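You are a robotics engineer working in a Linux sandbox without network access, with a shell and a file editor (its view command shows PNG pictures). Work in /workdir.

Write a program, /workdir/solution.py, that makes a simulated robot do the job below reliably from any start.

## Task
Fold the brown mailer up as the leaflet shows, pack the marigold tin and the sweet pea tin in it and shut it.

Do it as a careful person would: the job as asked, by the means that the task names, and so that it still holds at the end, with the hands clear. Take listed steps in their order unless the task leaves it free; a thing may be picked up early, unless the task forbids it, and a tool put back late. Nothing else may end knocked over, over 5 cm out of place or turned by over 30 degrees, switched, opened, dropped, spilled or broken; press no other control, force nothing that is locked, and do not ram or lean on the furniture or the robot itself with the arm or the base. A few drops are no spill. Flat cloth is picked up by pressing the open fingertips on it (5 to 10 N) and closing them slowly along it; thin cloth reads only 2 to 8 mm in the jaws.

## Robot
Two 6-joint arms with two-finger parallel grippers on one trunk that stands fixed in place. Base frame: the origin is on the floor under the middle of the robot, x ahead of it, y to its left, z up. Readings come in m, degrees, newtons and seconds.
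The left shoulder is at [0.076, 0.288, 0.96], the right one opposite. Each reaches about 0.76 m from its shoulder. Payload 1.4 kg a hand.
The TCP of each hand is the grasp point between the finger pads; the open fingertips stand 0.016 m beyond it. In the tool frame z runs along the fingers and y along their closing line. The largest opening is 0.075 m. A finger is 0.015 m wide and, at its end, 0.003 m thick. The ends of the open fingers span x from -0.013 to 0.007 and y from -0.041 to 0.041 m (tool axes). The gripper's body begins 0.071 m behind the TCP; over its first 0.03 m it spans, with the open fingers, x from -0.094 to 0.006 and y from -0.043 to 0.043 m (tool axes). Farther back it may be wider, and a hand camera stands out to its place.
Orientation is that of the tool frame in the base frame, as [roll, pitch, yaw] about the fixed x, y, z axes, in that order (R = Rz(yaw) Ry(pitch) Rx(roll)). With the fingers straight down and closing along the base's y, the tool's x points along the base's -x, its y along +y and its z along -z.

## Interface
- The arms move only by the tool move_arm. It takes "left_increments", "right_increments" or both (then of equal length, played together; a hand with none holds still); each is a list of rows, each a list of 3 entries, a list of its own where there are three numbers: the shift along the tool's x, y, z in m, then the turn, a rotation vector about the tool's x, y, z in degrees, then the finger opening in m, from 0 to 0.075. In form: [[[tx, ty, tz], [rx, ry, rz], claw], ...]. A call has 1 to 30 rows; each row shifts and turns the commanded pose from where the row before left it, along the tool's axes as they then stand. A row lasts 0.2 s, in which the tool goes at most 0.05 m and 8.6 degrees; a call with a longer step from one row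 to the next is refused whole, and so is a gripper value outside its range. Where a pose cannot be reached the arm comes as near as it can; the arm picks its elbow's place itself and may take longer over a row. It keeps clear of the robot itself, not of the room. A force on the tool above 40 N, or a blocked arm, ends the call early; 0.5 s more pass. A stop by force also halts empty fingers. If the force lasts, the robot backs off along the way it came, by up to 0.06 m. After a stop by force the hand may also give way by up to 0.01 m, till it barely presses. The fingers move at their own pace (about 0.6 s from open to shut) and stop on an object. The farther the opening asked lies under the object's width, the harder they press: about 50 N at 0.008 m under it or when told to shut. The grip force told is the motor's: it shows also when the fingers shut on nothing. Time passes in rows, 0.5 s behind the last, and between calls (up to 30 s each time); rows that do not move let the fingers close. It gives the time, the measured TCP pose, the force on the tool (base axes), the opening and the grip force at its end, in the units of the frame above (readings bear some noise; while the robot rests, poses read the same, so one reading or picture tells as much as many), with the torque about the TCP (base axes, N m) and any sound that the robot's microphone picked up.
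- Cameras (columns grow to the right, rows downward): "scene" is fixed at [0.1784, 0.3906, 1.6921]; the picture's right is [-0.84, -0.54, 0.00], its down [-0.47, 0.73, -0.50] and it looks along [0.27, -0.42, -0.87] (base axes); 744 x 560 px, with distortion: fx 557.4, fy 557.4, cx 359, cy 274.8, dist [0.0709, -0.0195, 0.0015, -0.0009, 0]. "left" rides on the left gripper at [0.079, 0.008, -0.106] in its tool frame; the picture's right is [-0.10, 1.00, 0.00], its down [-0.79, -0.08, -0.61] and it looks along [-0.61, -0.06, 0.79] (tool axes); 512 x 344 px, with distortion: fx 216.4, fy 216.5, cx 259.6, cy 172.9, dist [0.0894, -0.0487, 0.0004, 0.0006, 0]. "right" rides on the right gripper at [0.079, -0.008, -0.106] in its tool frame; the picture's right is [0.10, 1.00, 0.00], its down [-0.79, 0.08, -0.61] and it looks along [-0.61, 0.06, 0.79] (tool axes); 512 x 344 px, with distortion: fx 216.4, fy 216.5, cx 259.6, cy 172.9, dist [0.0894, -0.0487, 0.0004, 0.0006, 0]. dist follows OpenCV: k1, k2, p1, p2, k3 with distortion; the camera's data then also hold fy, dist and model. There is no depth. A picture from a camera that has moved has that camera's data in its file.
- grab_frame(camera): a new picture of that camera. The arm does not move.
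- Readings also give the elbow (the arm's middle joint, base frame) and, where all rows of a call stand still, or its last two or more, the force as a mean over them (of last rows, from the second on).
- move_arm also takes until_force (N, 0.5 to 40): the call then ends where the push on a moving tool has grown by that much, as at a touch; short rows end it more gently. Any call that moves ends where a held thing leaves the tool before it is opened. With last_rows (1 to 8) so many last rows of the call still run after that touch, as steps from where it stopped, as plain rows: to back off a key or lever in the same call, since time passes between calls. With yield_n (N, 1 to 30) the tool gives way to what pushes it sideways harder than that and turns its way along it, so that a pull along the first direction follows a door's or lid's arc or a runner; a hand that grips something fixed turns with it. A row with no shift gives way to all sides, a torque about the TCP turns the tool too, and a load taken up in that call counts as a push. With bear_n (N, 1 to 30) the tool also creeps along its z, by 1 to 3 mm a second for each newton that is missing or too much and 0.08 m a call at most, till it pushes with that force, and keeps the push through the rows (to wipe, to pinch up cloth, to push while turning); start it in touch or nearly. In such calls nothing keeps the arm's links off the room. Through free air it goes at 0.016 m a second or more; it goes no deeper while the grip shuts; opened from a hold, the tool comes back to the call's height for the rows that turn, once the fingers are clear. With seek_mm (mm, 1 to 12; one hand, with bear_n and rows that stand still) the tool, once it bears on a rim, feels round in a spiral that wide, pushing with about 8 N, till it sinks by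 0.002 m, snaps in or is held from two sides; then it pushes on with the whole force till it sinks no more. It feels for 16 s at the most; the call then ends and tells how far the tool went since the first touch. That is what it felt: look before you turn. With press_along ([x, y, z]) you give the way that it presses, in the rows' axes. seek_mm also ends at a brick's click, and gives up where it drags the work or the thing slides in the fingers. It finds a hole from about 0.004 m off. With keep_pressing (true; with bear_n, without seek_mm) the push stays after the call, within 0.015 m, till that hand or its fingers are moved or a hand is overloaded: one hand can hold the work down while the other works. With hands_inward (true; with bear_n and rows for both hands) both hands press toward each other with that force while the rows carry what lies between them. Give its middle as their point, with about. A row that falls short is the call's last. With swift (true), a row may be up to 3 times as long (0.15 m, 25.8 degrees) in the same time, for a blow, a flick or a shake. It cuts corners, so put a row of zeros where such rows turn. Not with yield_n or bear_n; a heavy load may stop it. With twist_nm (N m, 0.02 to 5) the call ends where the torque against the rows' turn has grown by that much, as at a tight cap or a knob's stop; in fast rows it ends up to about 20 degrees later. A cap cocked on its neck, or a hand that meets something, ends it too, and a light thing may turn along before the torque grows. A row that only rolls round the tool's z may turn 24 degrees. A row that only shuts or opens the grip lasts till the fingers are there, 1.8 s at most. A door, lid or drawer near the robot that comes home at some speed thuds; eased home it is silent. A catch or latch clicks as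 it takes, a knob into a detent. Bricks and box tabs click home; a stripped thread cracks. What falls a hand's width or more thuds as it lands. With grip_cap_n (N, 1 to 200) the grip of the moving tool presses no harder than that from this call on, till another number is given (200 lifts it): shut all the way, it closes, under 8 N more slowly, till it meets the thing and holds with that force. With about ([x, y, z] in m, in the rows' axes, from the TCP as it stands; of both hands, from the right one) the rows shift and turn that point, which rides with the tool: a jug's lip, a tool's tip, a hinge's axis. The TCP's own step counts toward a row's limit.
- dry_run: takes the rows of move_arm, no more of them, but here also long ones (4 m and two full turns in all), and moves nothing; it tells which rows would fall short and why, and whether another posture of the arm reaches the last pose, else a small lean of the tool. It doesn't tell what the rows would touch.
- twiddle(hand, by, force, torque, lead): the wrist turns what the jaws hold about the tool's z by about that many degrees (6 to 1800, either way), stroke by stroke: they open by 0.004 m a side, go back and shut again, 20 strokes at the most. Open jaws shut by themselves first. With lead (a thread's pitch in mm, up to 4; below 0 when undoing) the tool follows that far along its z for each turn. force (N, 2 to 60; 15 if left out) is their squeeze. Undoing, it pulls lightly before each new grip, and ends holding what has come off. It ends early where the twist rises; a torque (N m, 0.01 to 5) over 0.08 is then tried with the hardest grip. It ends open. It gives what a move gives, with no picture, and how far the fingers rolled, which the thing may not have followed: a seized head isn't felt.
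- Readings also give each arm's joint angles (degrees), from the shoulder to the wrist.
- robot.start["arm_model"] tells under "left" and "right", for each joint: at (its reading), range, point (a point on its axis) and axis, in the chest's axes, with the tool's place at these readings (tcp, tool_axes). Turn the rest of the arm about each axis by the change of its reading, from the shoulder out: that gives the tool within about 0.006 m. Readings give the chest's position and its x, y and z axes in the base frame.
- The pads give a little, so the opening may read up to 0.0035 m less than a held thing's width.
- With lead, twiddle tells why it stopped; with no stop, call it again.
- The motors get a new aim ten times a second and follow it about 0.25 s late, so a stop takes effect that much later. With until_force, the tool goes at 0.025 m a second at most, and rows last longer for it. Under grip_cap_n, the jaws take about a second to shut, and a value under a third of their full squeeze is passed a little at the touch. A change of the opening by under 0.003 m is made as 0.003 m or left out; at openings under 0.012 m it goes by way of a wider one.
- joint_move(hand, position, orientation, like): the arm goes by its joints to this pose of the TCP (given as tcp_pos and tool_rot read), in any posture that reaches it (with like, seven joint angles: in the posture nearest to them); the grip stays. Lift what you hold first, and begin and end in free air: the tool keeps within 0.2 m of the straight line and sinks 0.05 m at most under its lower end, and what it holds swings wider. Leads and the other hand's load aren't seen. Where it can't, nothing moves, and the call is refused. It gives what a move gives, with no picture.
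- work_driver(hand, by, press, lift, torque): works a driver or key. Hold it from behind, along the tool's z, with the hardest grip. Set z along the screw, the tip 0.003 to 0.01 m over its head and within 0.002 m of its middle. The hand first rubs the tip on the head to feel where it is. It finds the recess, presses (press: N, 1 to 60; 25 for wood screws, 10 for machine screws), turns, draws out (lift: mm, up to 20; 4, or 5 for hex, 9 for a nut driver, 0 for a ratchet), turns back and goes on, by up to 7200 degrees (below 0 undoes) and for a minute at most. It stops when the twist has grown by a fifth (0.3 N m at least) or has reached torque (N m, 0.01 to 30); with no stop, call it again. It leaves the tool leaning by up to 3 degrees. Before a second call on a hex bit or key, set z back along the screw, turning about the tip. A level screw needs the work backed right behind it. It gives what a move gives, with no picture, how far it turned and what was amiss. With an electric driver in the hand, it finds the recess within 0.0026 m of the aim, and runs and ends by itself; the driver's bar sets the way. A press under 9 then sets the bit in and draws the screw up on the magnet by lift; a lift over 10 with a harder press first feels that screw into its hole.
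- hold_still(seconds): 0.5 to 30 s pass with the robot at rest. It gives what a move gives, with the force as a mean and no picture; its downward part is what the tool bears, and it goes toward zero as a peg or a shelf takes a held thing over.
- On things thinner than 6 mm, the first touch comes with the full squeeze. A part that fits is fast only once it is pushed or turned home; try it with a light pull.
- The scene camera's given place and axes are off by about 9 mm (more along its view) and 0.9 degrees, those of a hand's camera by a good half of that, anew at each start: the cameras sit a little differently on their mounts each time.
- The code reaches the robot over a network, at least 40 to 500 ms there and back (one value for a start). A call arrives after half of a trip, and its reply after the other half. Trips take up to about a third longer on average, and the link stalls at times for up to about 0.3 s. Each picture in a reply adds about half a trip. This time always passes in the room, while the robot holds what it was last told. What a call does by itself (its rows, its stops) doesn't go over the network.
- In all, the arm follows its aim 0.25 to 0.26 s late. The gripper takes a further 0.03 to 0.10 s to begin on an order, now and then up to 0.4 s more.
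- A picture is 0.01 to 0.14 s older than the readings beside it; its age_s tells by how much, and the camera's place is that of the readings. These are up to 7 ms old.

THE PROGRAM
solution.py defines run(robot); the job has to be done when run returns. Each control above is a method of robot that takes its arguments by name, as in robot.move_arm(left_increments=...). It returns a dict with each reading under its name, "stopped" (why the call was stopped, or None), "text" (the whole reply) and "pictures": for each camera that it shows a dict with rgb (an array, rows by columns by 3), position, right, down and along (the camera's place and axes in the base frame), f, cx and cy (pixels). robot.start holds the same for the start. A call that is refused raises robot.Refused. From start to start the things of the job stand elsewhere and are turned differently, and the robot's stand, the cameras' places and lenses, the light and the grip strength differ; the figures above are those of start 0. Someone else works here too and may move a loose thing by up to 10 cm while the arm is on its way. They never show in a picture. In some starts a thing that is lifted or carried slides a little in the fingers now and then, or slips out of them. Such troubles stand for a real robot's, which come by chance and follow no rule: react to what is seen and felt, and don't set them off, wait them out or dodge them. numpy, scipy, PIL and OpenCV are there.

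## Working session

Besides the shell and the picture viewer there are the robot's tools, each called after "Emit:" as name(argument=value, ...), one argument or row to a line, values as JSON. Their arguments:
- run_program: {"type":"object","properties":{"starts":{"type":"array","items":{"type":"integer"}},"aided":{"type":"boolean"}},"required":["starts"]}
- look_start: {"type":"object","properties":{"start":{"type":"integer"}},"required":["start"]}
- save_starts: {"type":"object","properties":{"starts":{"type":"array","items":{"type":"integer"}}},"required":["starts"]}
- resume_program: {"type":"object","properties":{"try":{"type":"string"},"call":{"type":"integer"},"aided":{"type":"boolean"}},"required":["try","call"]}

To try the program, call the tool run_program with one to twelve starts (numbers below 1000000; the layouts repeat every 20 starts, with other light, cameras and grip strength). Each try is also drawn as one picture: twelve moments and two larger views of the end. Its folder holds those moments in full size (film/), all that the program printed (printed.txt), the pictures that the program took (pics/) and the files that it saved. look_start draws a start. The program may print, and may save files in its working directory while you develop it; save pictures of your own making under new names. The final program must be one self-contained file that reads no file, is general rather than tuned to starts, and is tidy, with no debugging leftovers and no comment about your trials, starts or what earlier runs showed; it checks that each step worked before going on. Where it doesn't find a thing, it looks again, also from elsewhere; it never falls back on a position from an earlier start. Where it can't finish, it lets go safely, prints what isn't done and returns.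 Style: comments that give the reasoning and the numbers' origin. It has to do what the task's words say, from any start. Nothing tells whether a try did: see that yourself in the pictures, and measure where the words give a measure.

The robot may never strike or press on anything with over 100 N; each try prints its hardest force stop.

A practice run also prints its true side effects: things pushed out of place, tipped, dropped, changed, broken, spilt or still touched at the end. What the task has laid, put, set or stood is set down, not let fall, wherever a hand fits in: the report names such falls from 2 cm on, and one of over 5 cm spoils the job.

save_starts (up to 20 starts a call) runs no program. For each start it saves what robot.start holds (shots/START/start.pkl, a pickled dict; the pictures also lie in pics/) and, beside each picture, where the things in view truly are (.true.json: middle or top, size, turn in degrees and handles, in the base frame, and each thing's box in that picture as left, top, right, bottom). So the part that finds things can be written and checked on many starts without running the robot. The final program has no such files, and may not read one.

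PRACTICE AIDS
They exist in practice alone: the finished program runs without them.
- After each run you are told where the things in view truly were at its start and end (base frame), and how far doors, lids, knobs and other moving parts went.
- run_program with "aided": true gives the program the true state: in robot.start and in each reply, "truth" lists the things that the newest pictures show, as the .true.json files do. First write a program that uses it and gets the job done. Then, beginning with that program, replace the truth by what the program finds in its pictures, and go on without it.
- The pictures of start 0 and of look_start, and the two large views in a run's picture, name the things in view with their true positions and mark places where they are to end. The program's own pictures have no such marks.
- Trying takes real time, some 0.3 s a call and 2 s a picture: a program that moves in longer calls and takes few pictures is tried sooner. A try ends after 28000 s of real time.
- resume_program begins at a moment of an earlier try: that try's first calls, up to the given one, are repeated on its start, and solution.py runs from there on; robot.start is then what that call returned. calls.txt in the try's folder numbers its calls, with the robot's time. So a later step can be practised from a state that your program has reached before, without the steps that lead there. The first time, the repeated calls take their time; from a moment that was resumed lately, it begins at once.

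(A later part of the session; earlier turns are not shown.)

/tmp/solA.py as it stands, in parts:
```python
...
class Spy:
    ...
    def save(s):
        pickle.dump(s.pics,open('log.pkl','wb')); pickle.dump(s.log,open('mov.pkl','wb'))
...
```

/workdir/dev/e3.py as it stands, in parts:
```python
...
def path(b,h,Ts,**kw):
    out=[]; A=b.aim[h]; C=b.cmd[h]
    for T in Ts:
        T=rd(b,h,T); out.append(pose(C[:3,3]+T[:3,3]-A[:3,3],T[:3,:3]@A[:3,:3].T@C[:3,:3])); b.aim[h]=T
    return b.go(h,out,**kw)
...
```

View /tmp/a.png

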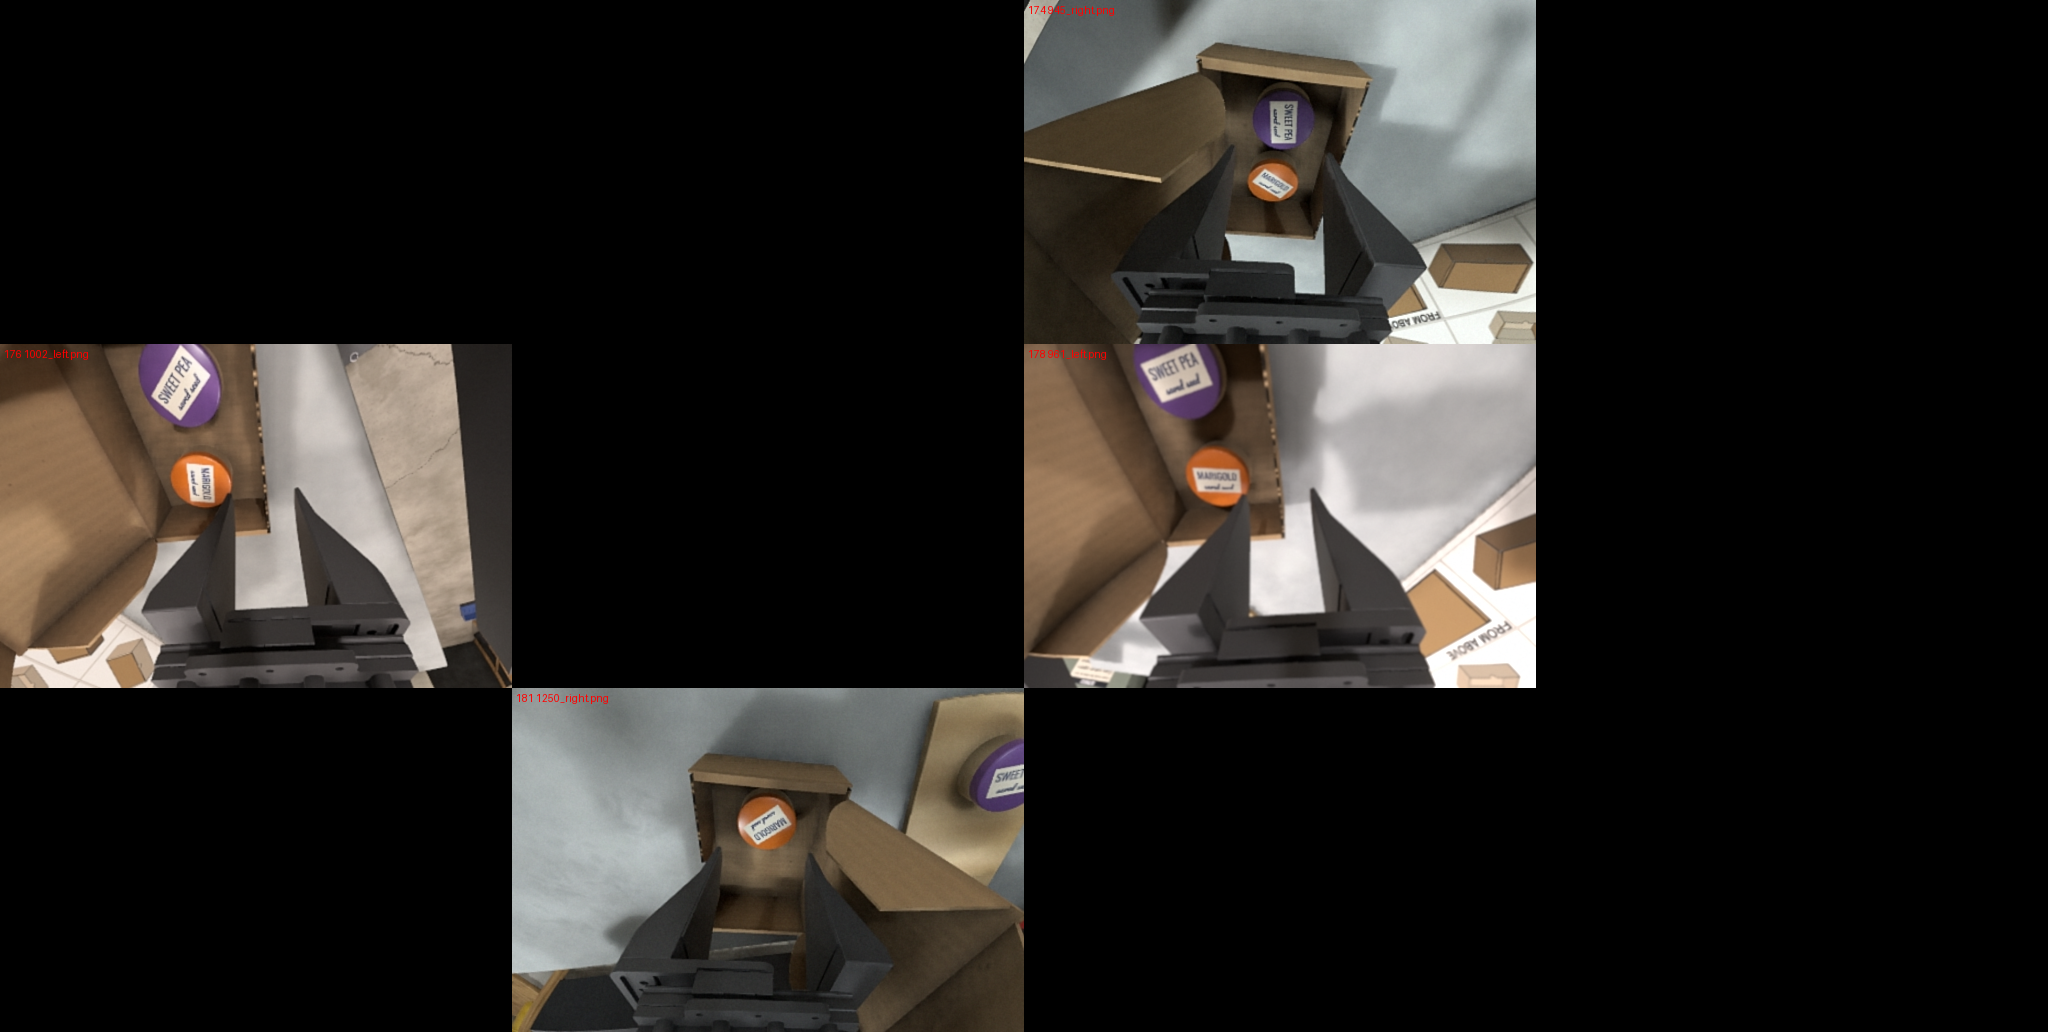

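View /tmp/b.png

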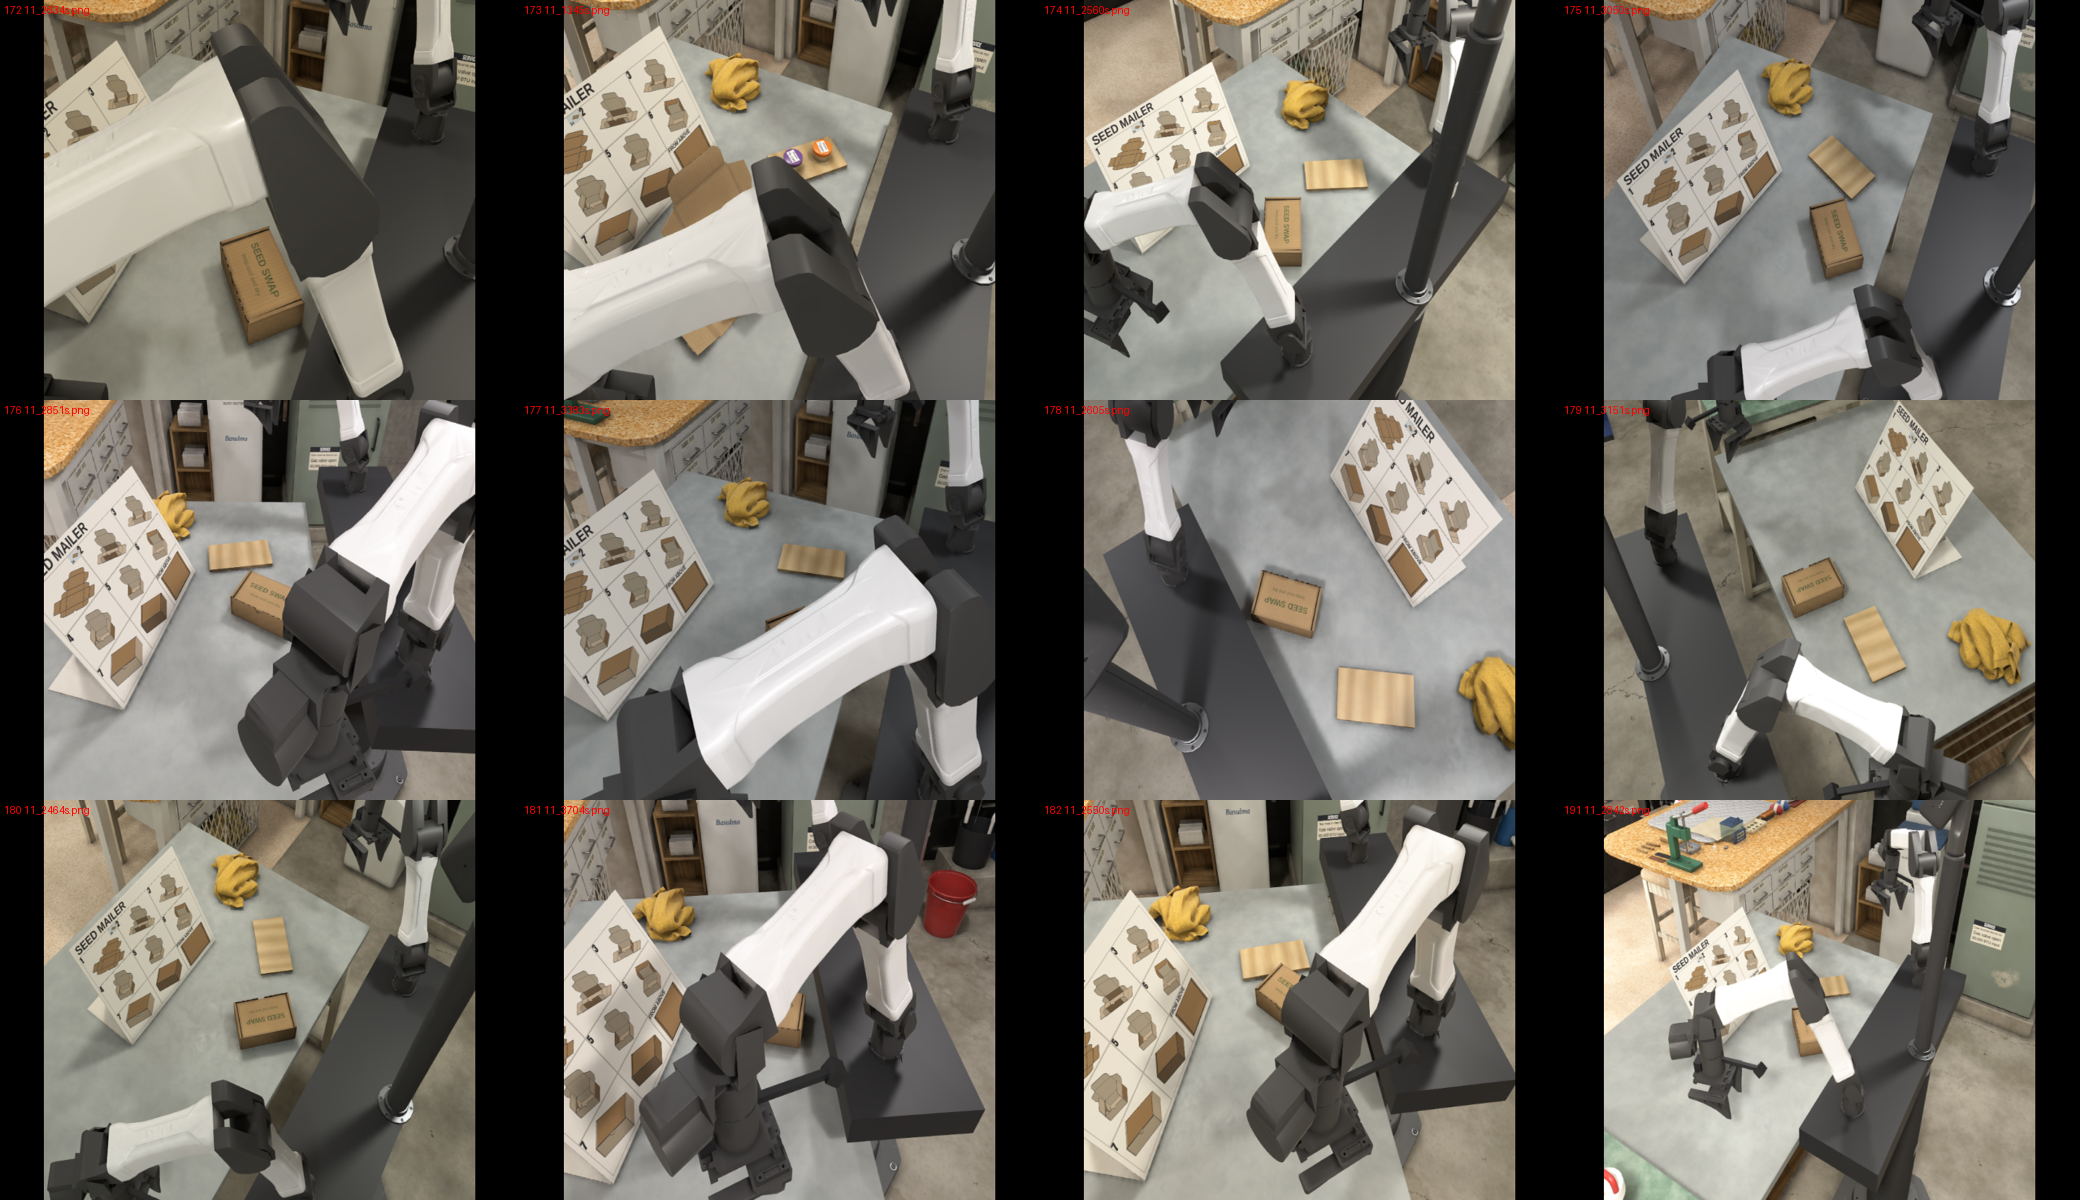

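View /workdir/runs/106_start174/film.png

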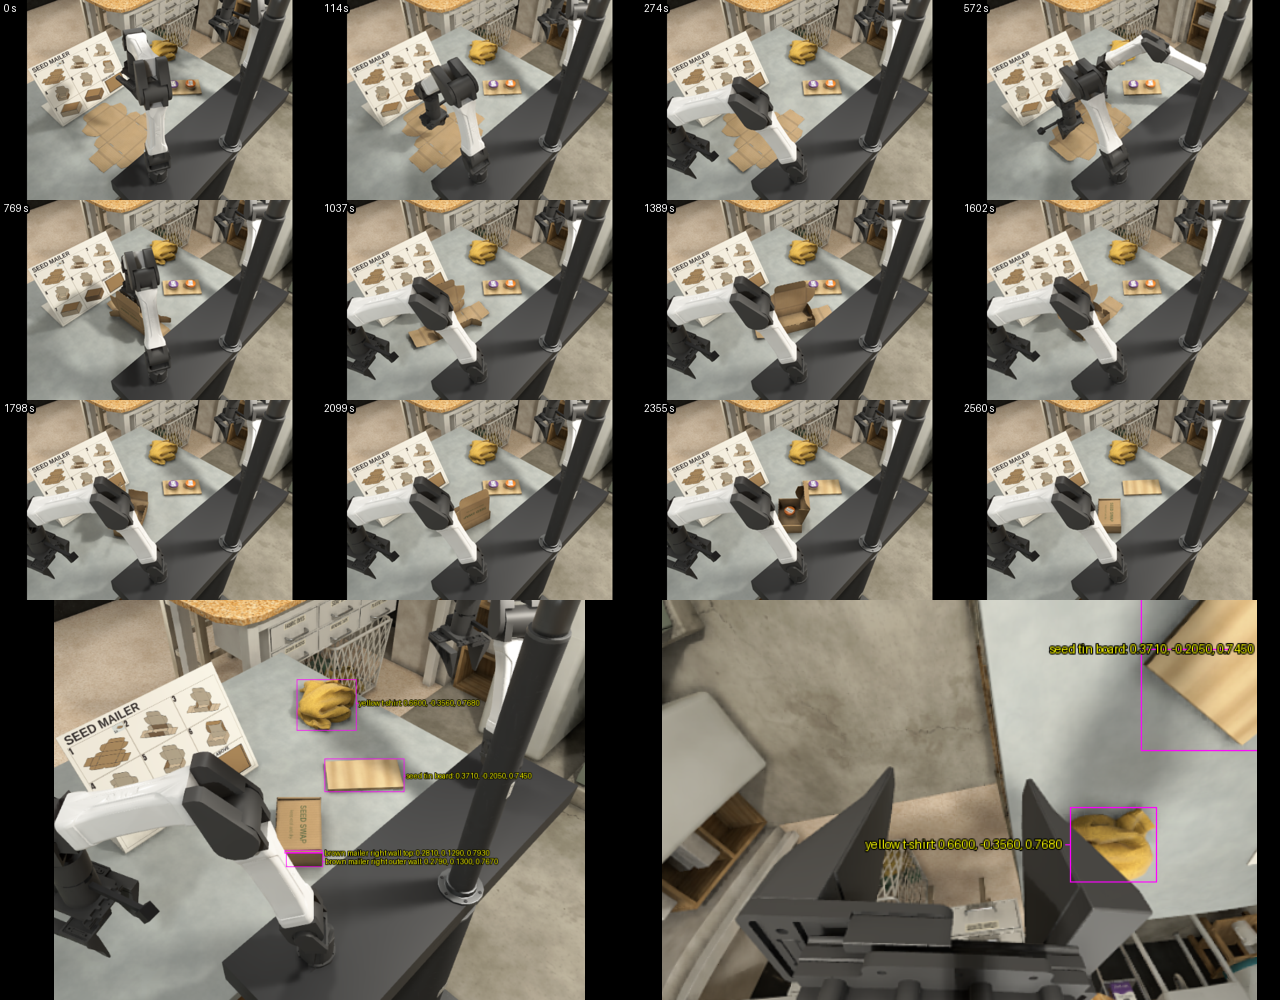

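```bash
cd /workdir; cat > /tmp/mont3.py <<'E'
import glob,os,sys
import numpy as np, cv2
from PIL import Image, ImageDraw
starts=[172,174,175,176,177,178,179,180,181,182,191]
def allp(n):
    fs=[f for f in glob.glob(f'runs/106_start{n}/pics/*.png') if 'scene' not in f]
    fs.sort(key=lambda f:int(os.path.basename(f).split('_')[0]))
    return fs
W=Image.new('RGB',(512*4,344*3))
for i,n in enumerate(starts):
    pick=None
    for f in reversed(allp(n)):
        a=np.array(Image.open(f).convert('RGB'))
        h=cv2.cvtColor(cv2.GaussianBlur(a,(5,5),0),cv2.COLOR_RGB2HSV)
        pu=((h[...,0]>120)&(h[...,0]<170)&(h[...,1]>70)&(h[...,2]>30)).sum()
        if pu>500: pick=f;break
    if pick is None: print(n,'none'); continue
    im=Image.open(pick).convert('RGB')
    ImageDraw.Draw(im).text((4,4),f'{n} {os.path.basename(pick)}',fill=(255,0,0))
    W.paste(im,(512*(i%4),344*(i//4)))
W.save('/tmp/a.png')
W=Image.new('RGB',(500*4,500*3))
for i,n in enumerate(starts):
    cam='left' if n==180 else 'right'
    f=[f for f in allp(n) if cam in f][-1]
    a=np.array(Image.open(f).convert('RGB').crop((130,0,350,220)).resize((500,500),Image.LANCZOS))
    a=(255*(a/255.)**0.65).astype(np.uint8)
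    im=Image.fromarray(a)
    ImageDraw.Draw(im).text((4,4),f'{n} {os.path.basename(f)}',fill=(255,0,0))
    W.paste(im,(500*(i%4),500*(i//4)))
W.save('/tmp/b.png')
W=Image.new('RGB',(500*4,500*3))
for i,n in enumerate(starts):
    cam='right' if n==180 else 'left'
    f=[f for f in allp(n) if cam in f][-1]
    a=np.array(Image.open(f).convert('RGB').crop((170,0,350,180)).resize((500,500),Image.LANCZOS))
    a=(255*(a/255.)**0.75).astype(np.uint8)
    im=Image.fromarray(a)
    ImageDraw.Draw(im).text((4,4),f'{n} {os.path.basename(f)}',fill=(255,0,0))
    W.paste(im,(500*(i%4),500*(i//4)))
W.save('/tmp/c.png')
E
python3 /tmp/mont3.py
```

```text
(no output)
```

View /tmp/a.png

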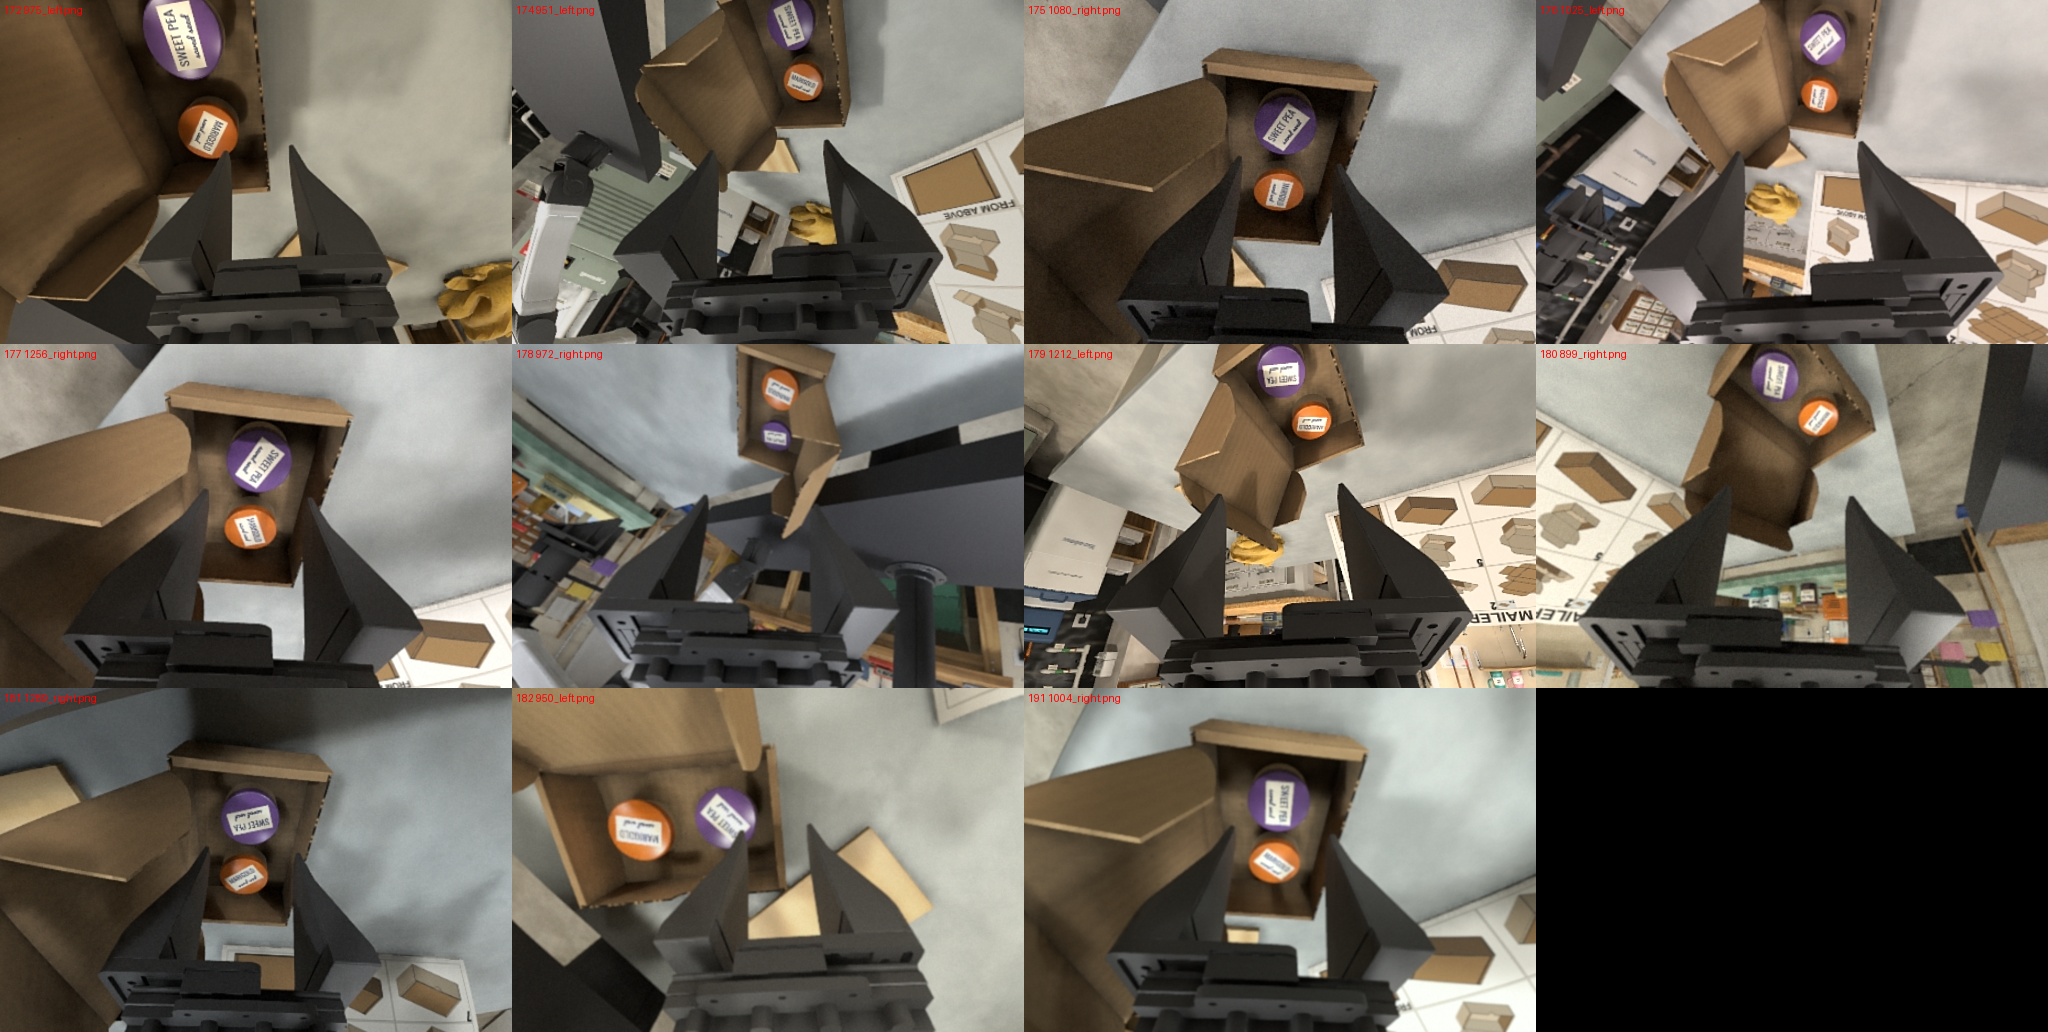

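View /tmp/b.png

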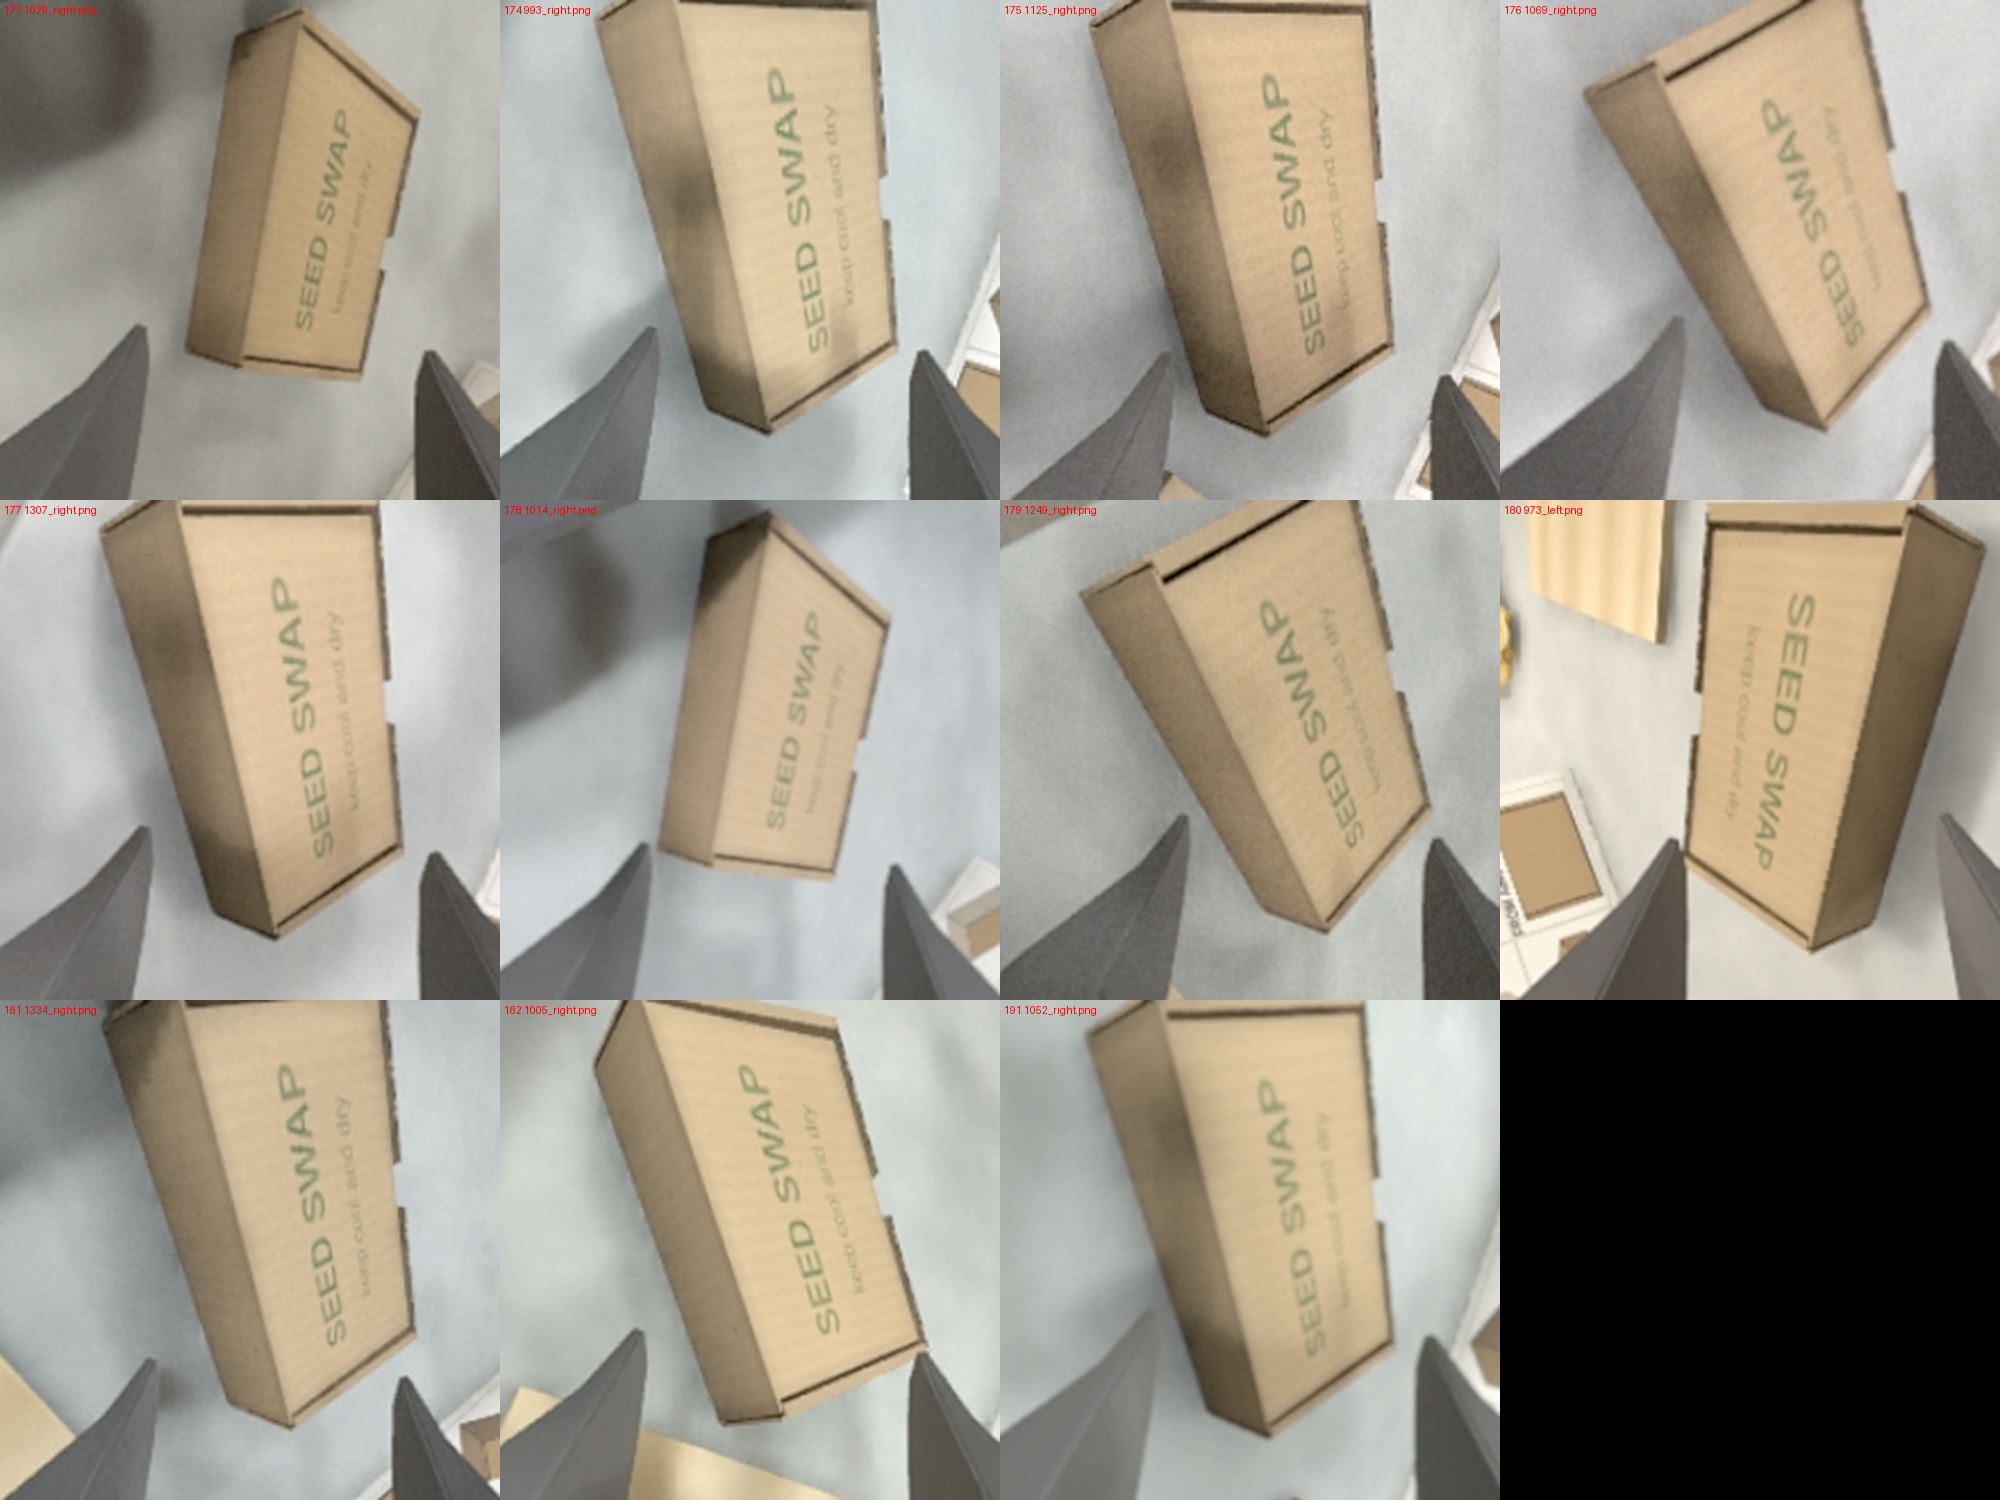

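View /tmp/c.png

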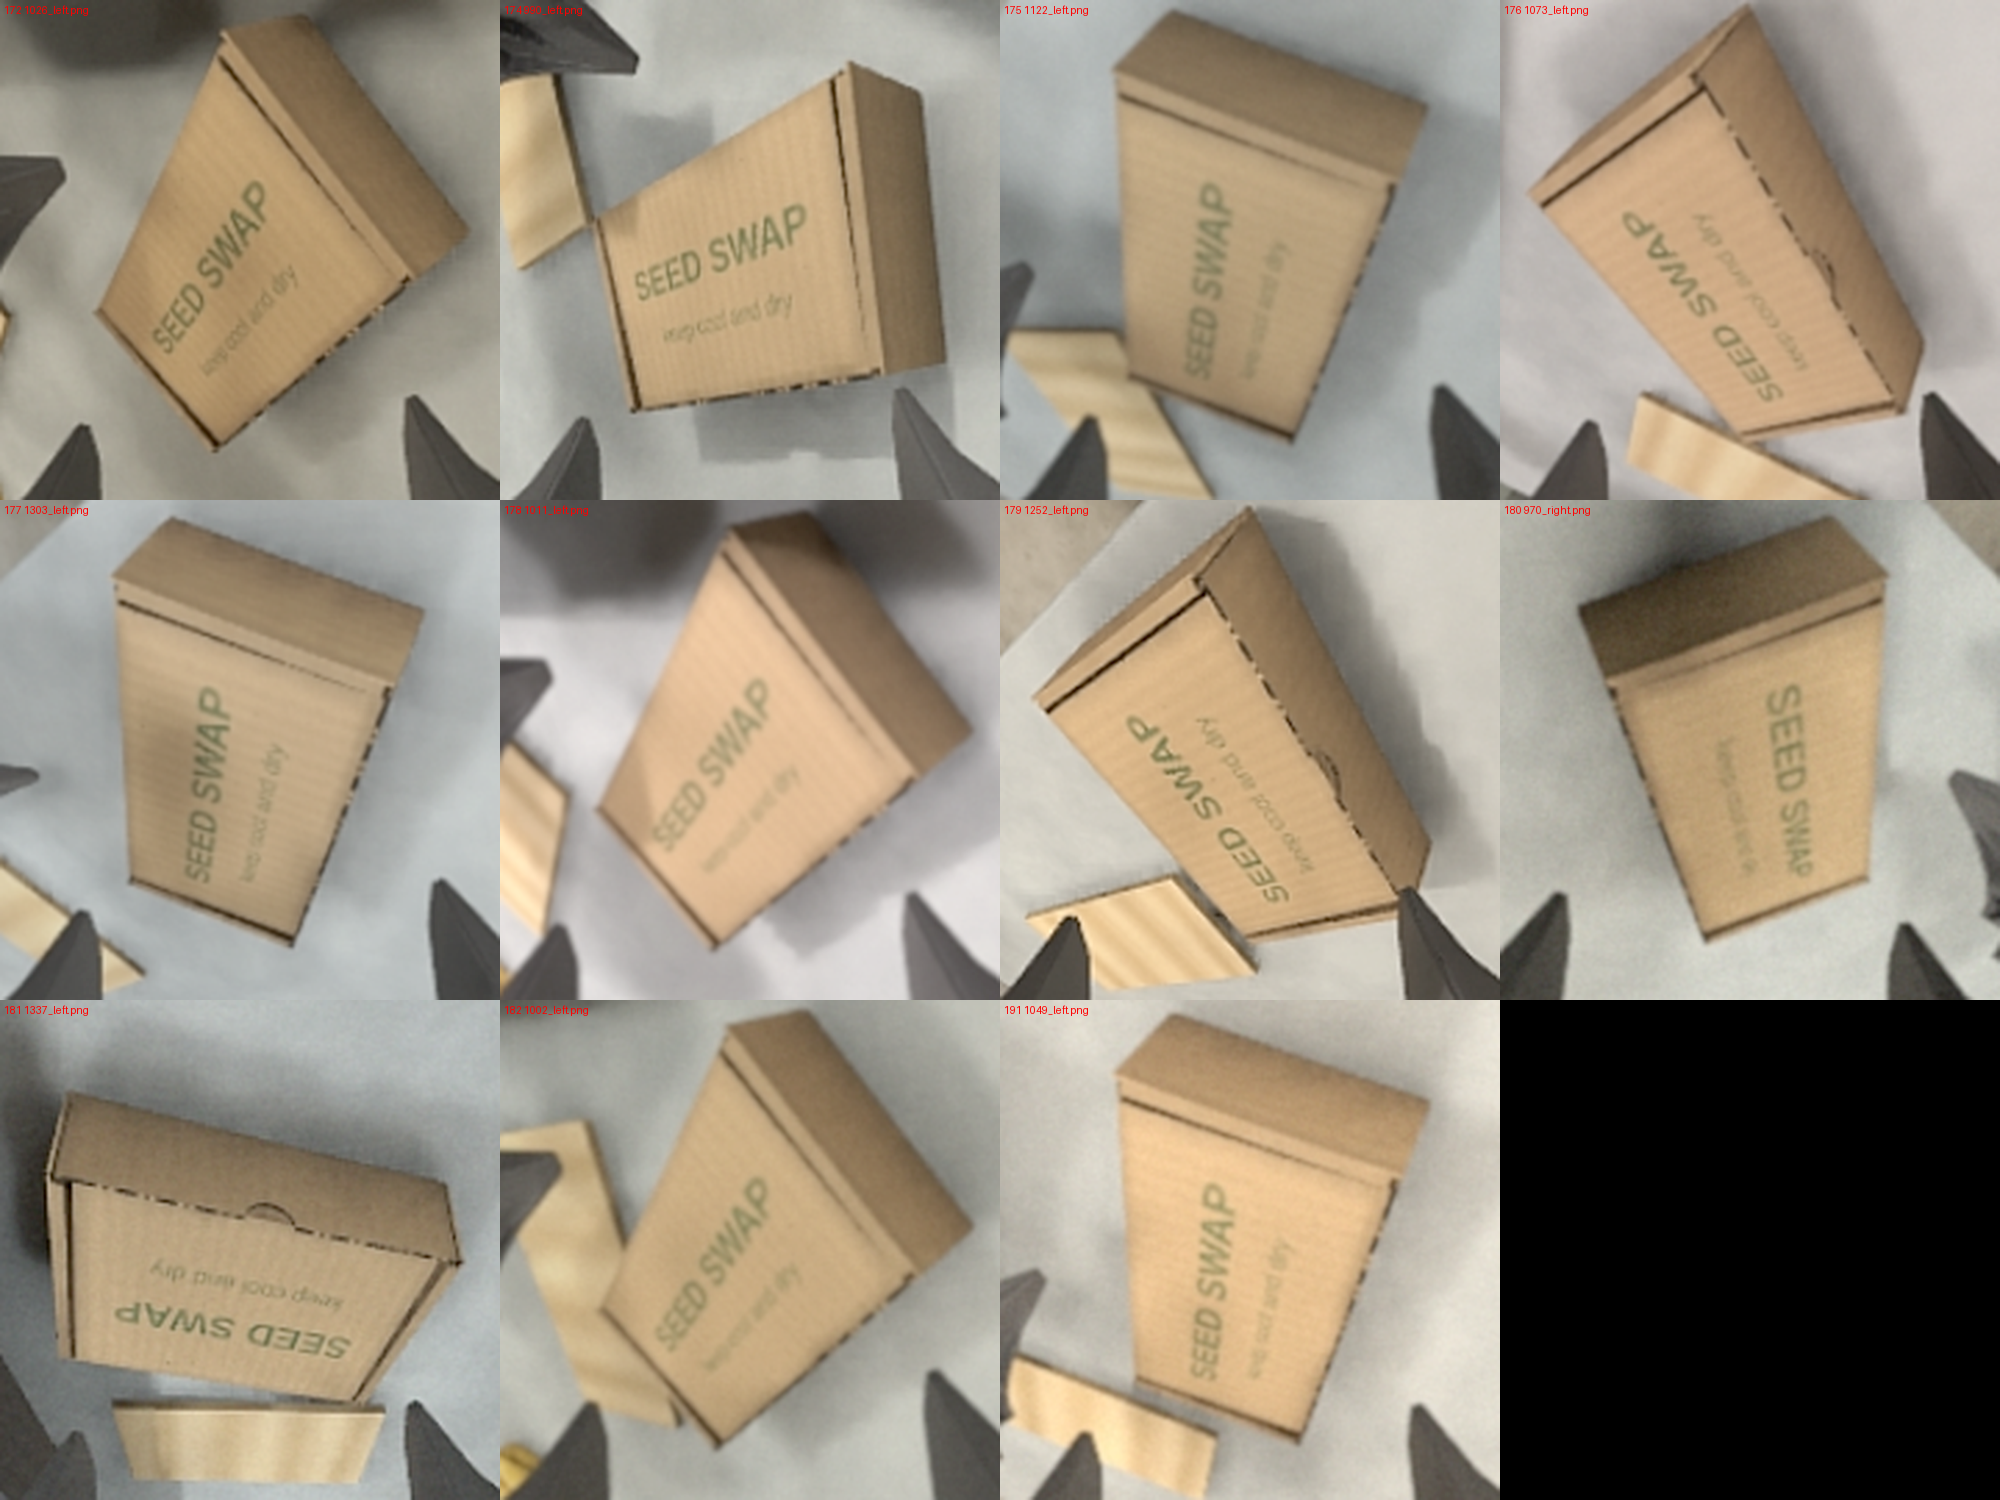

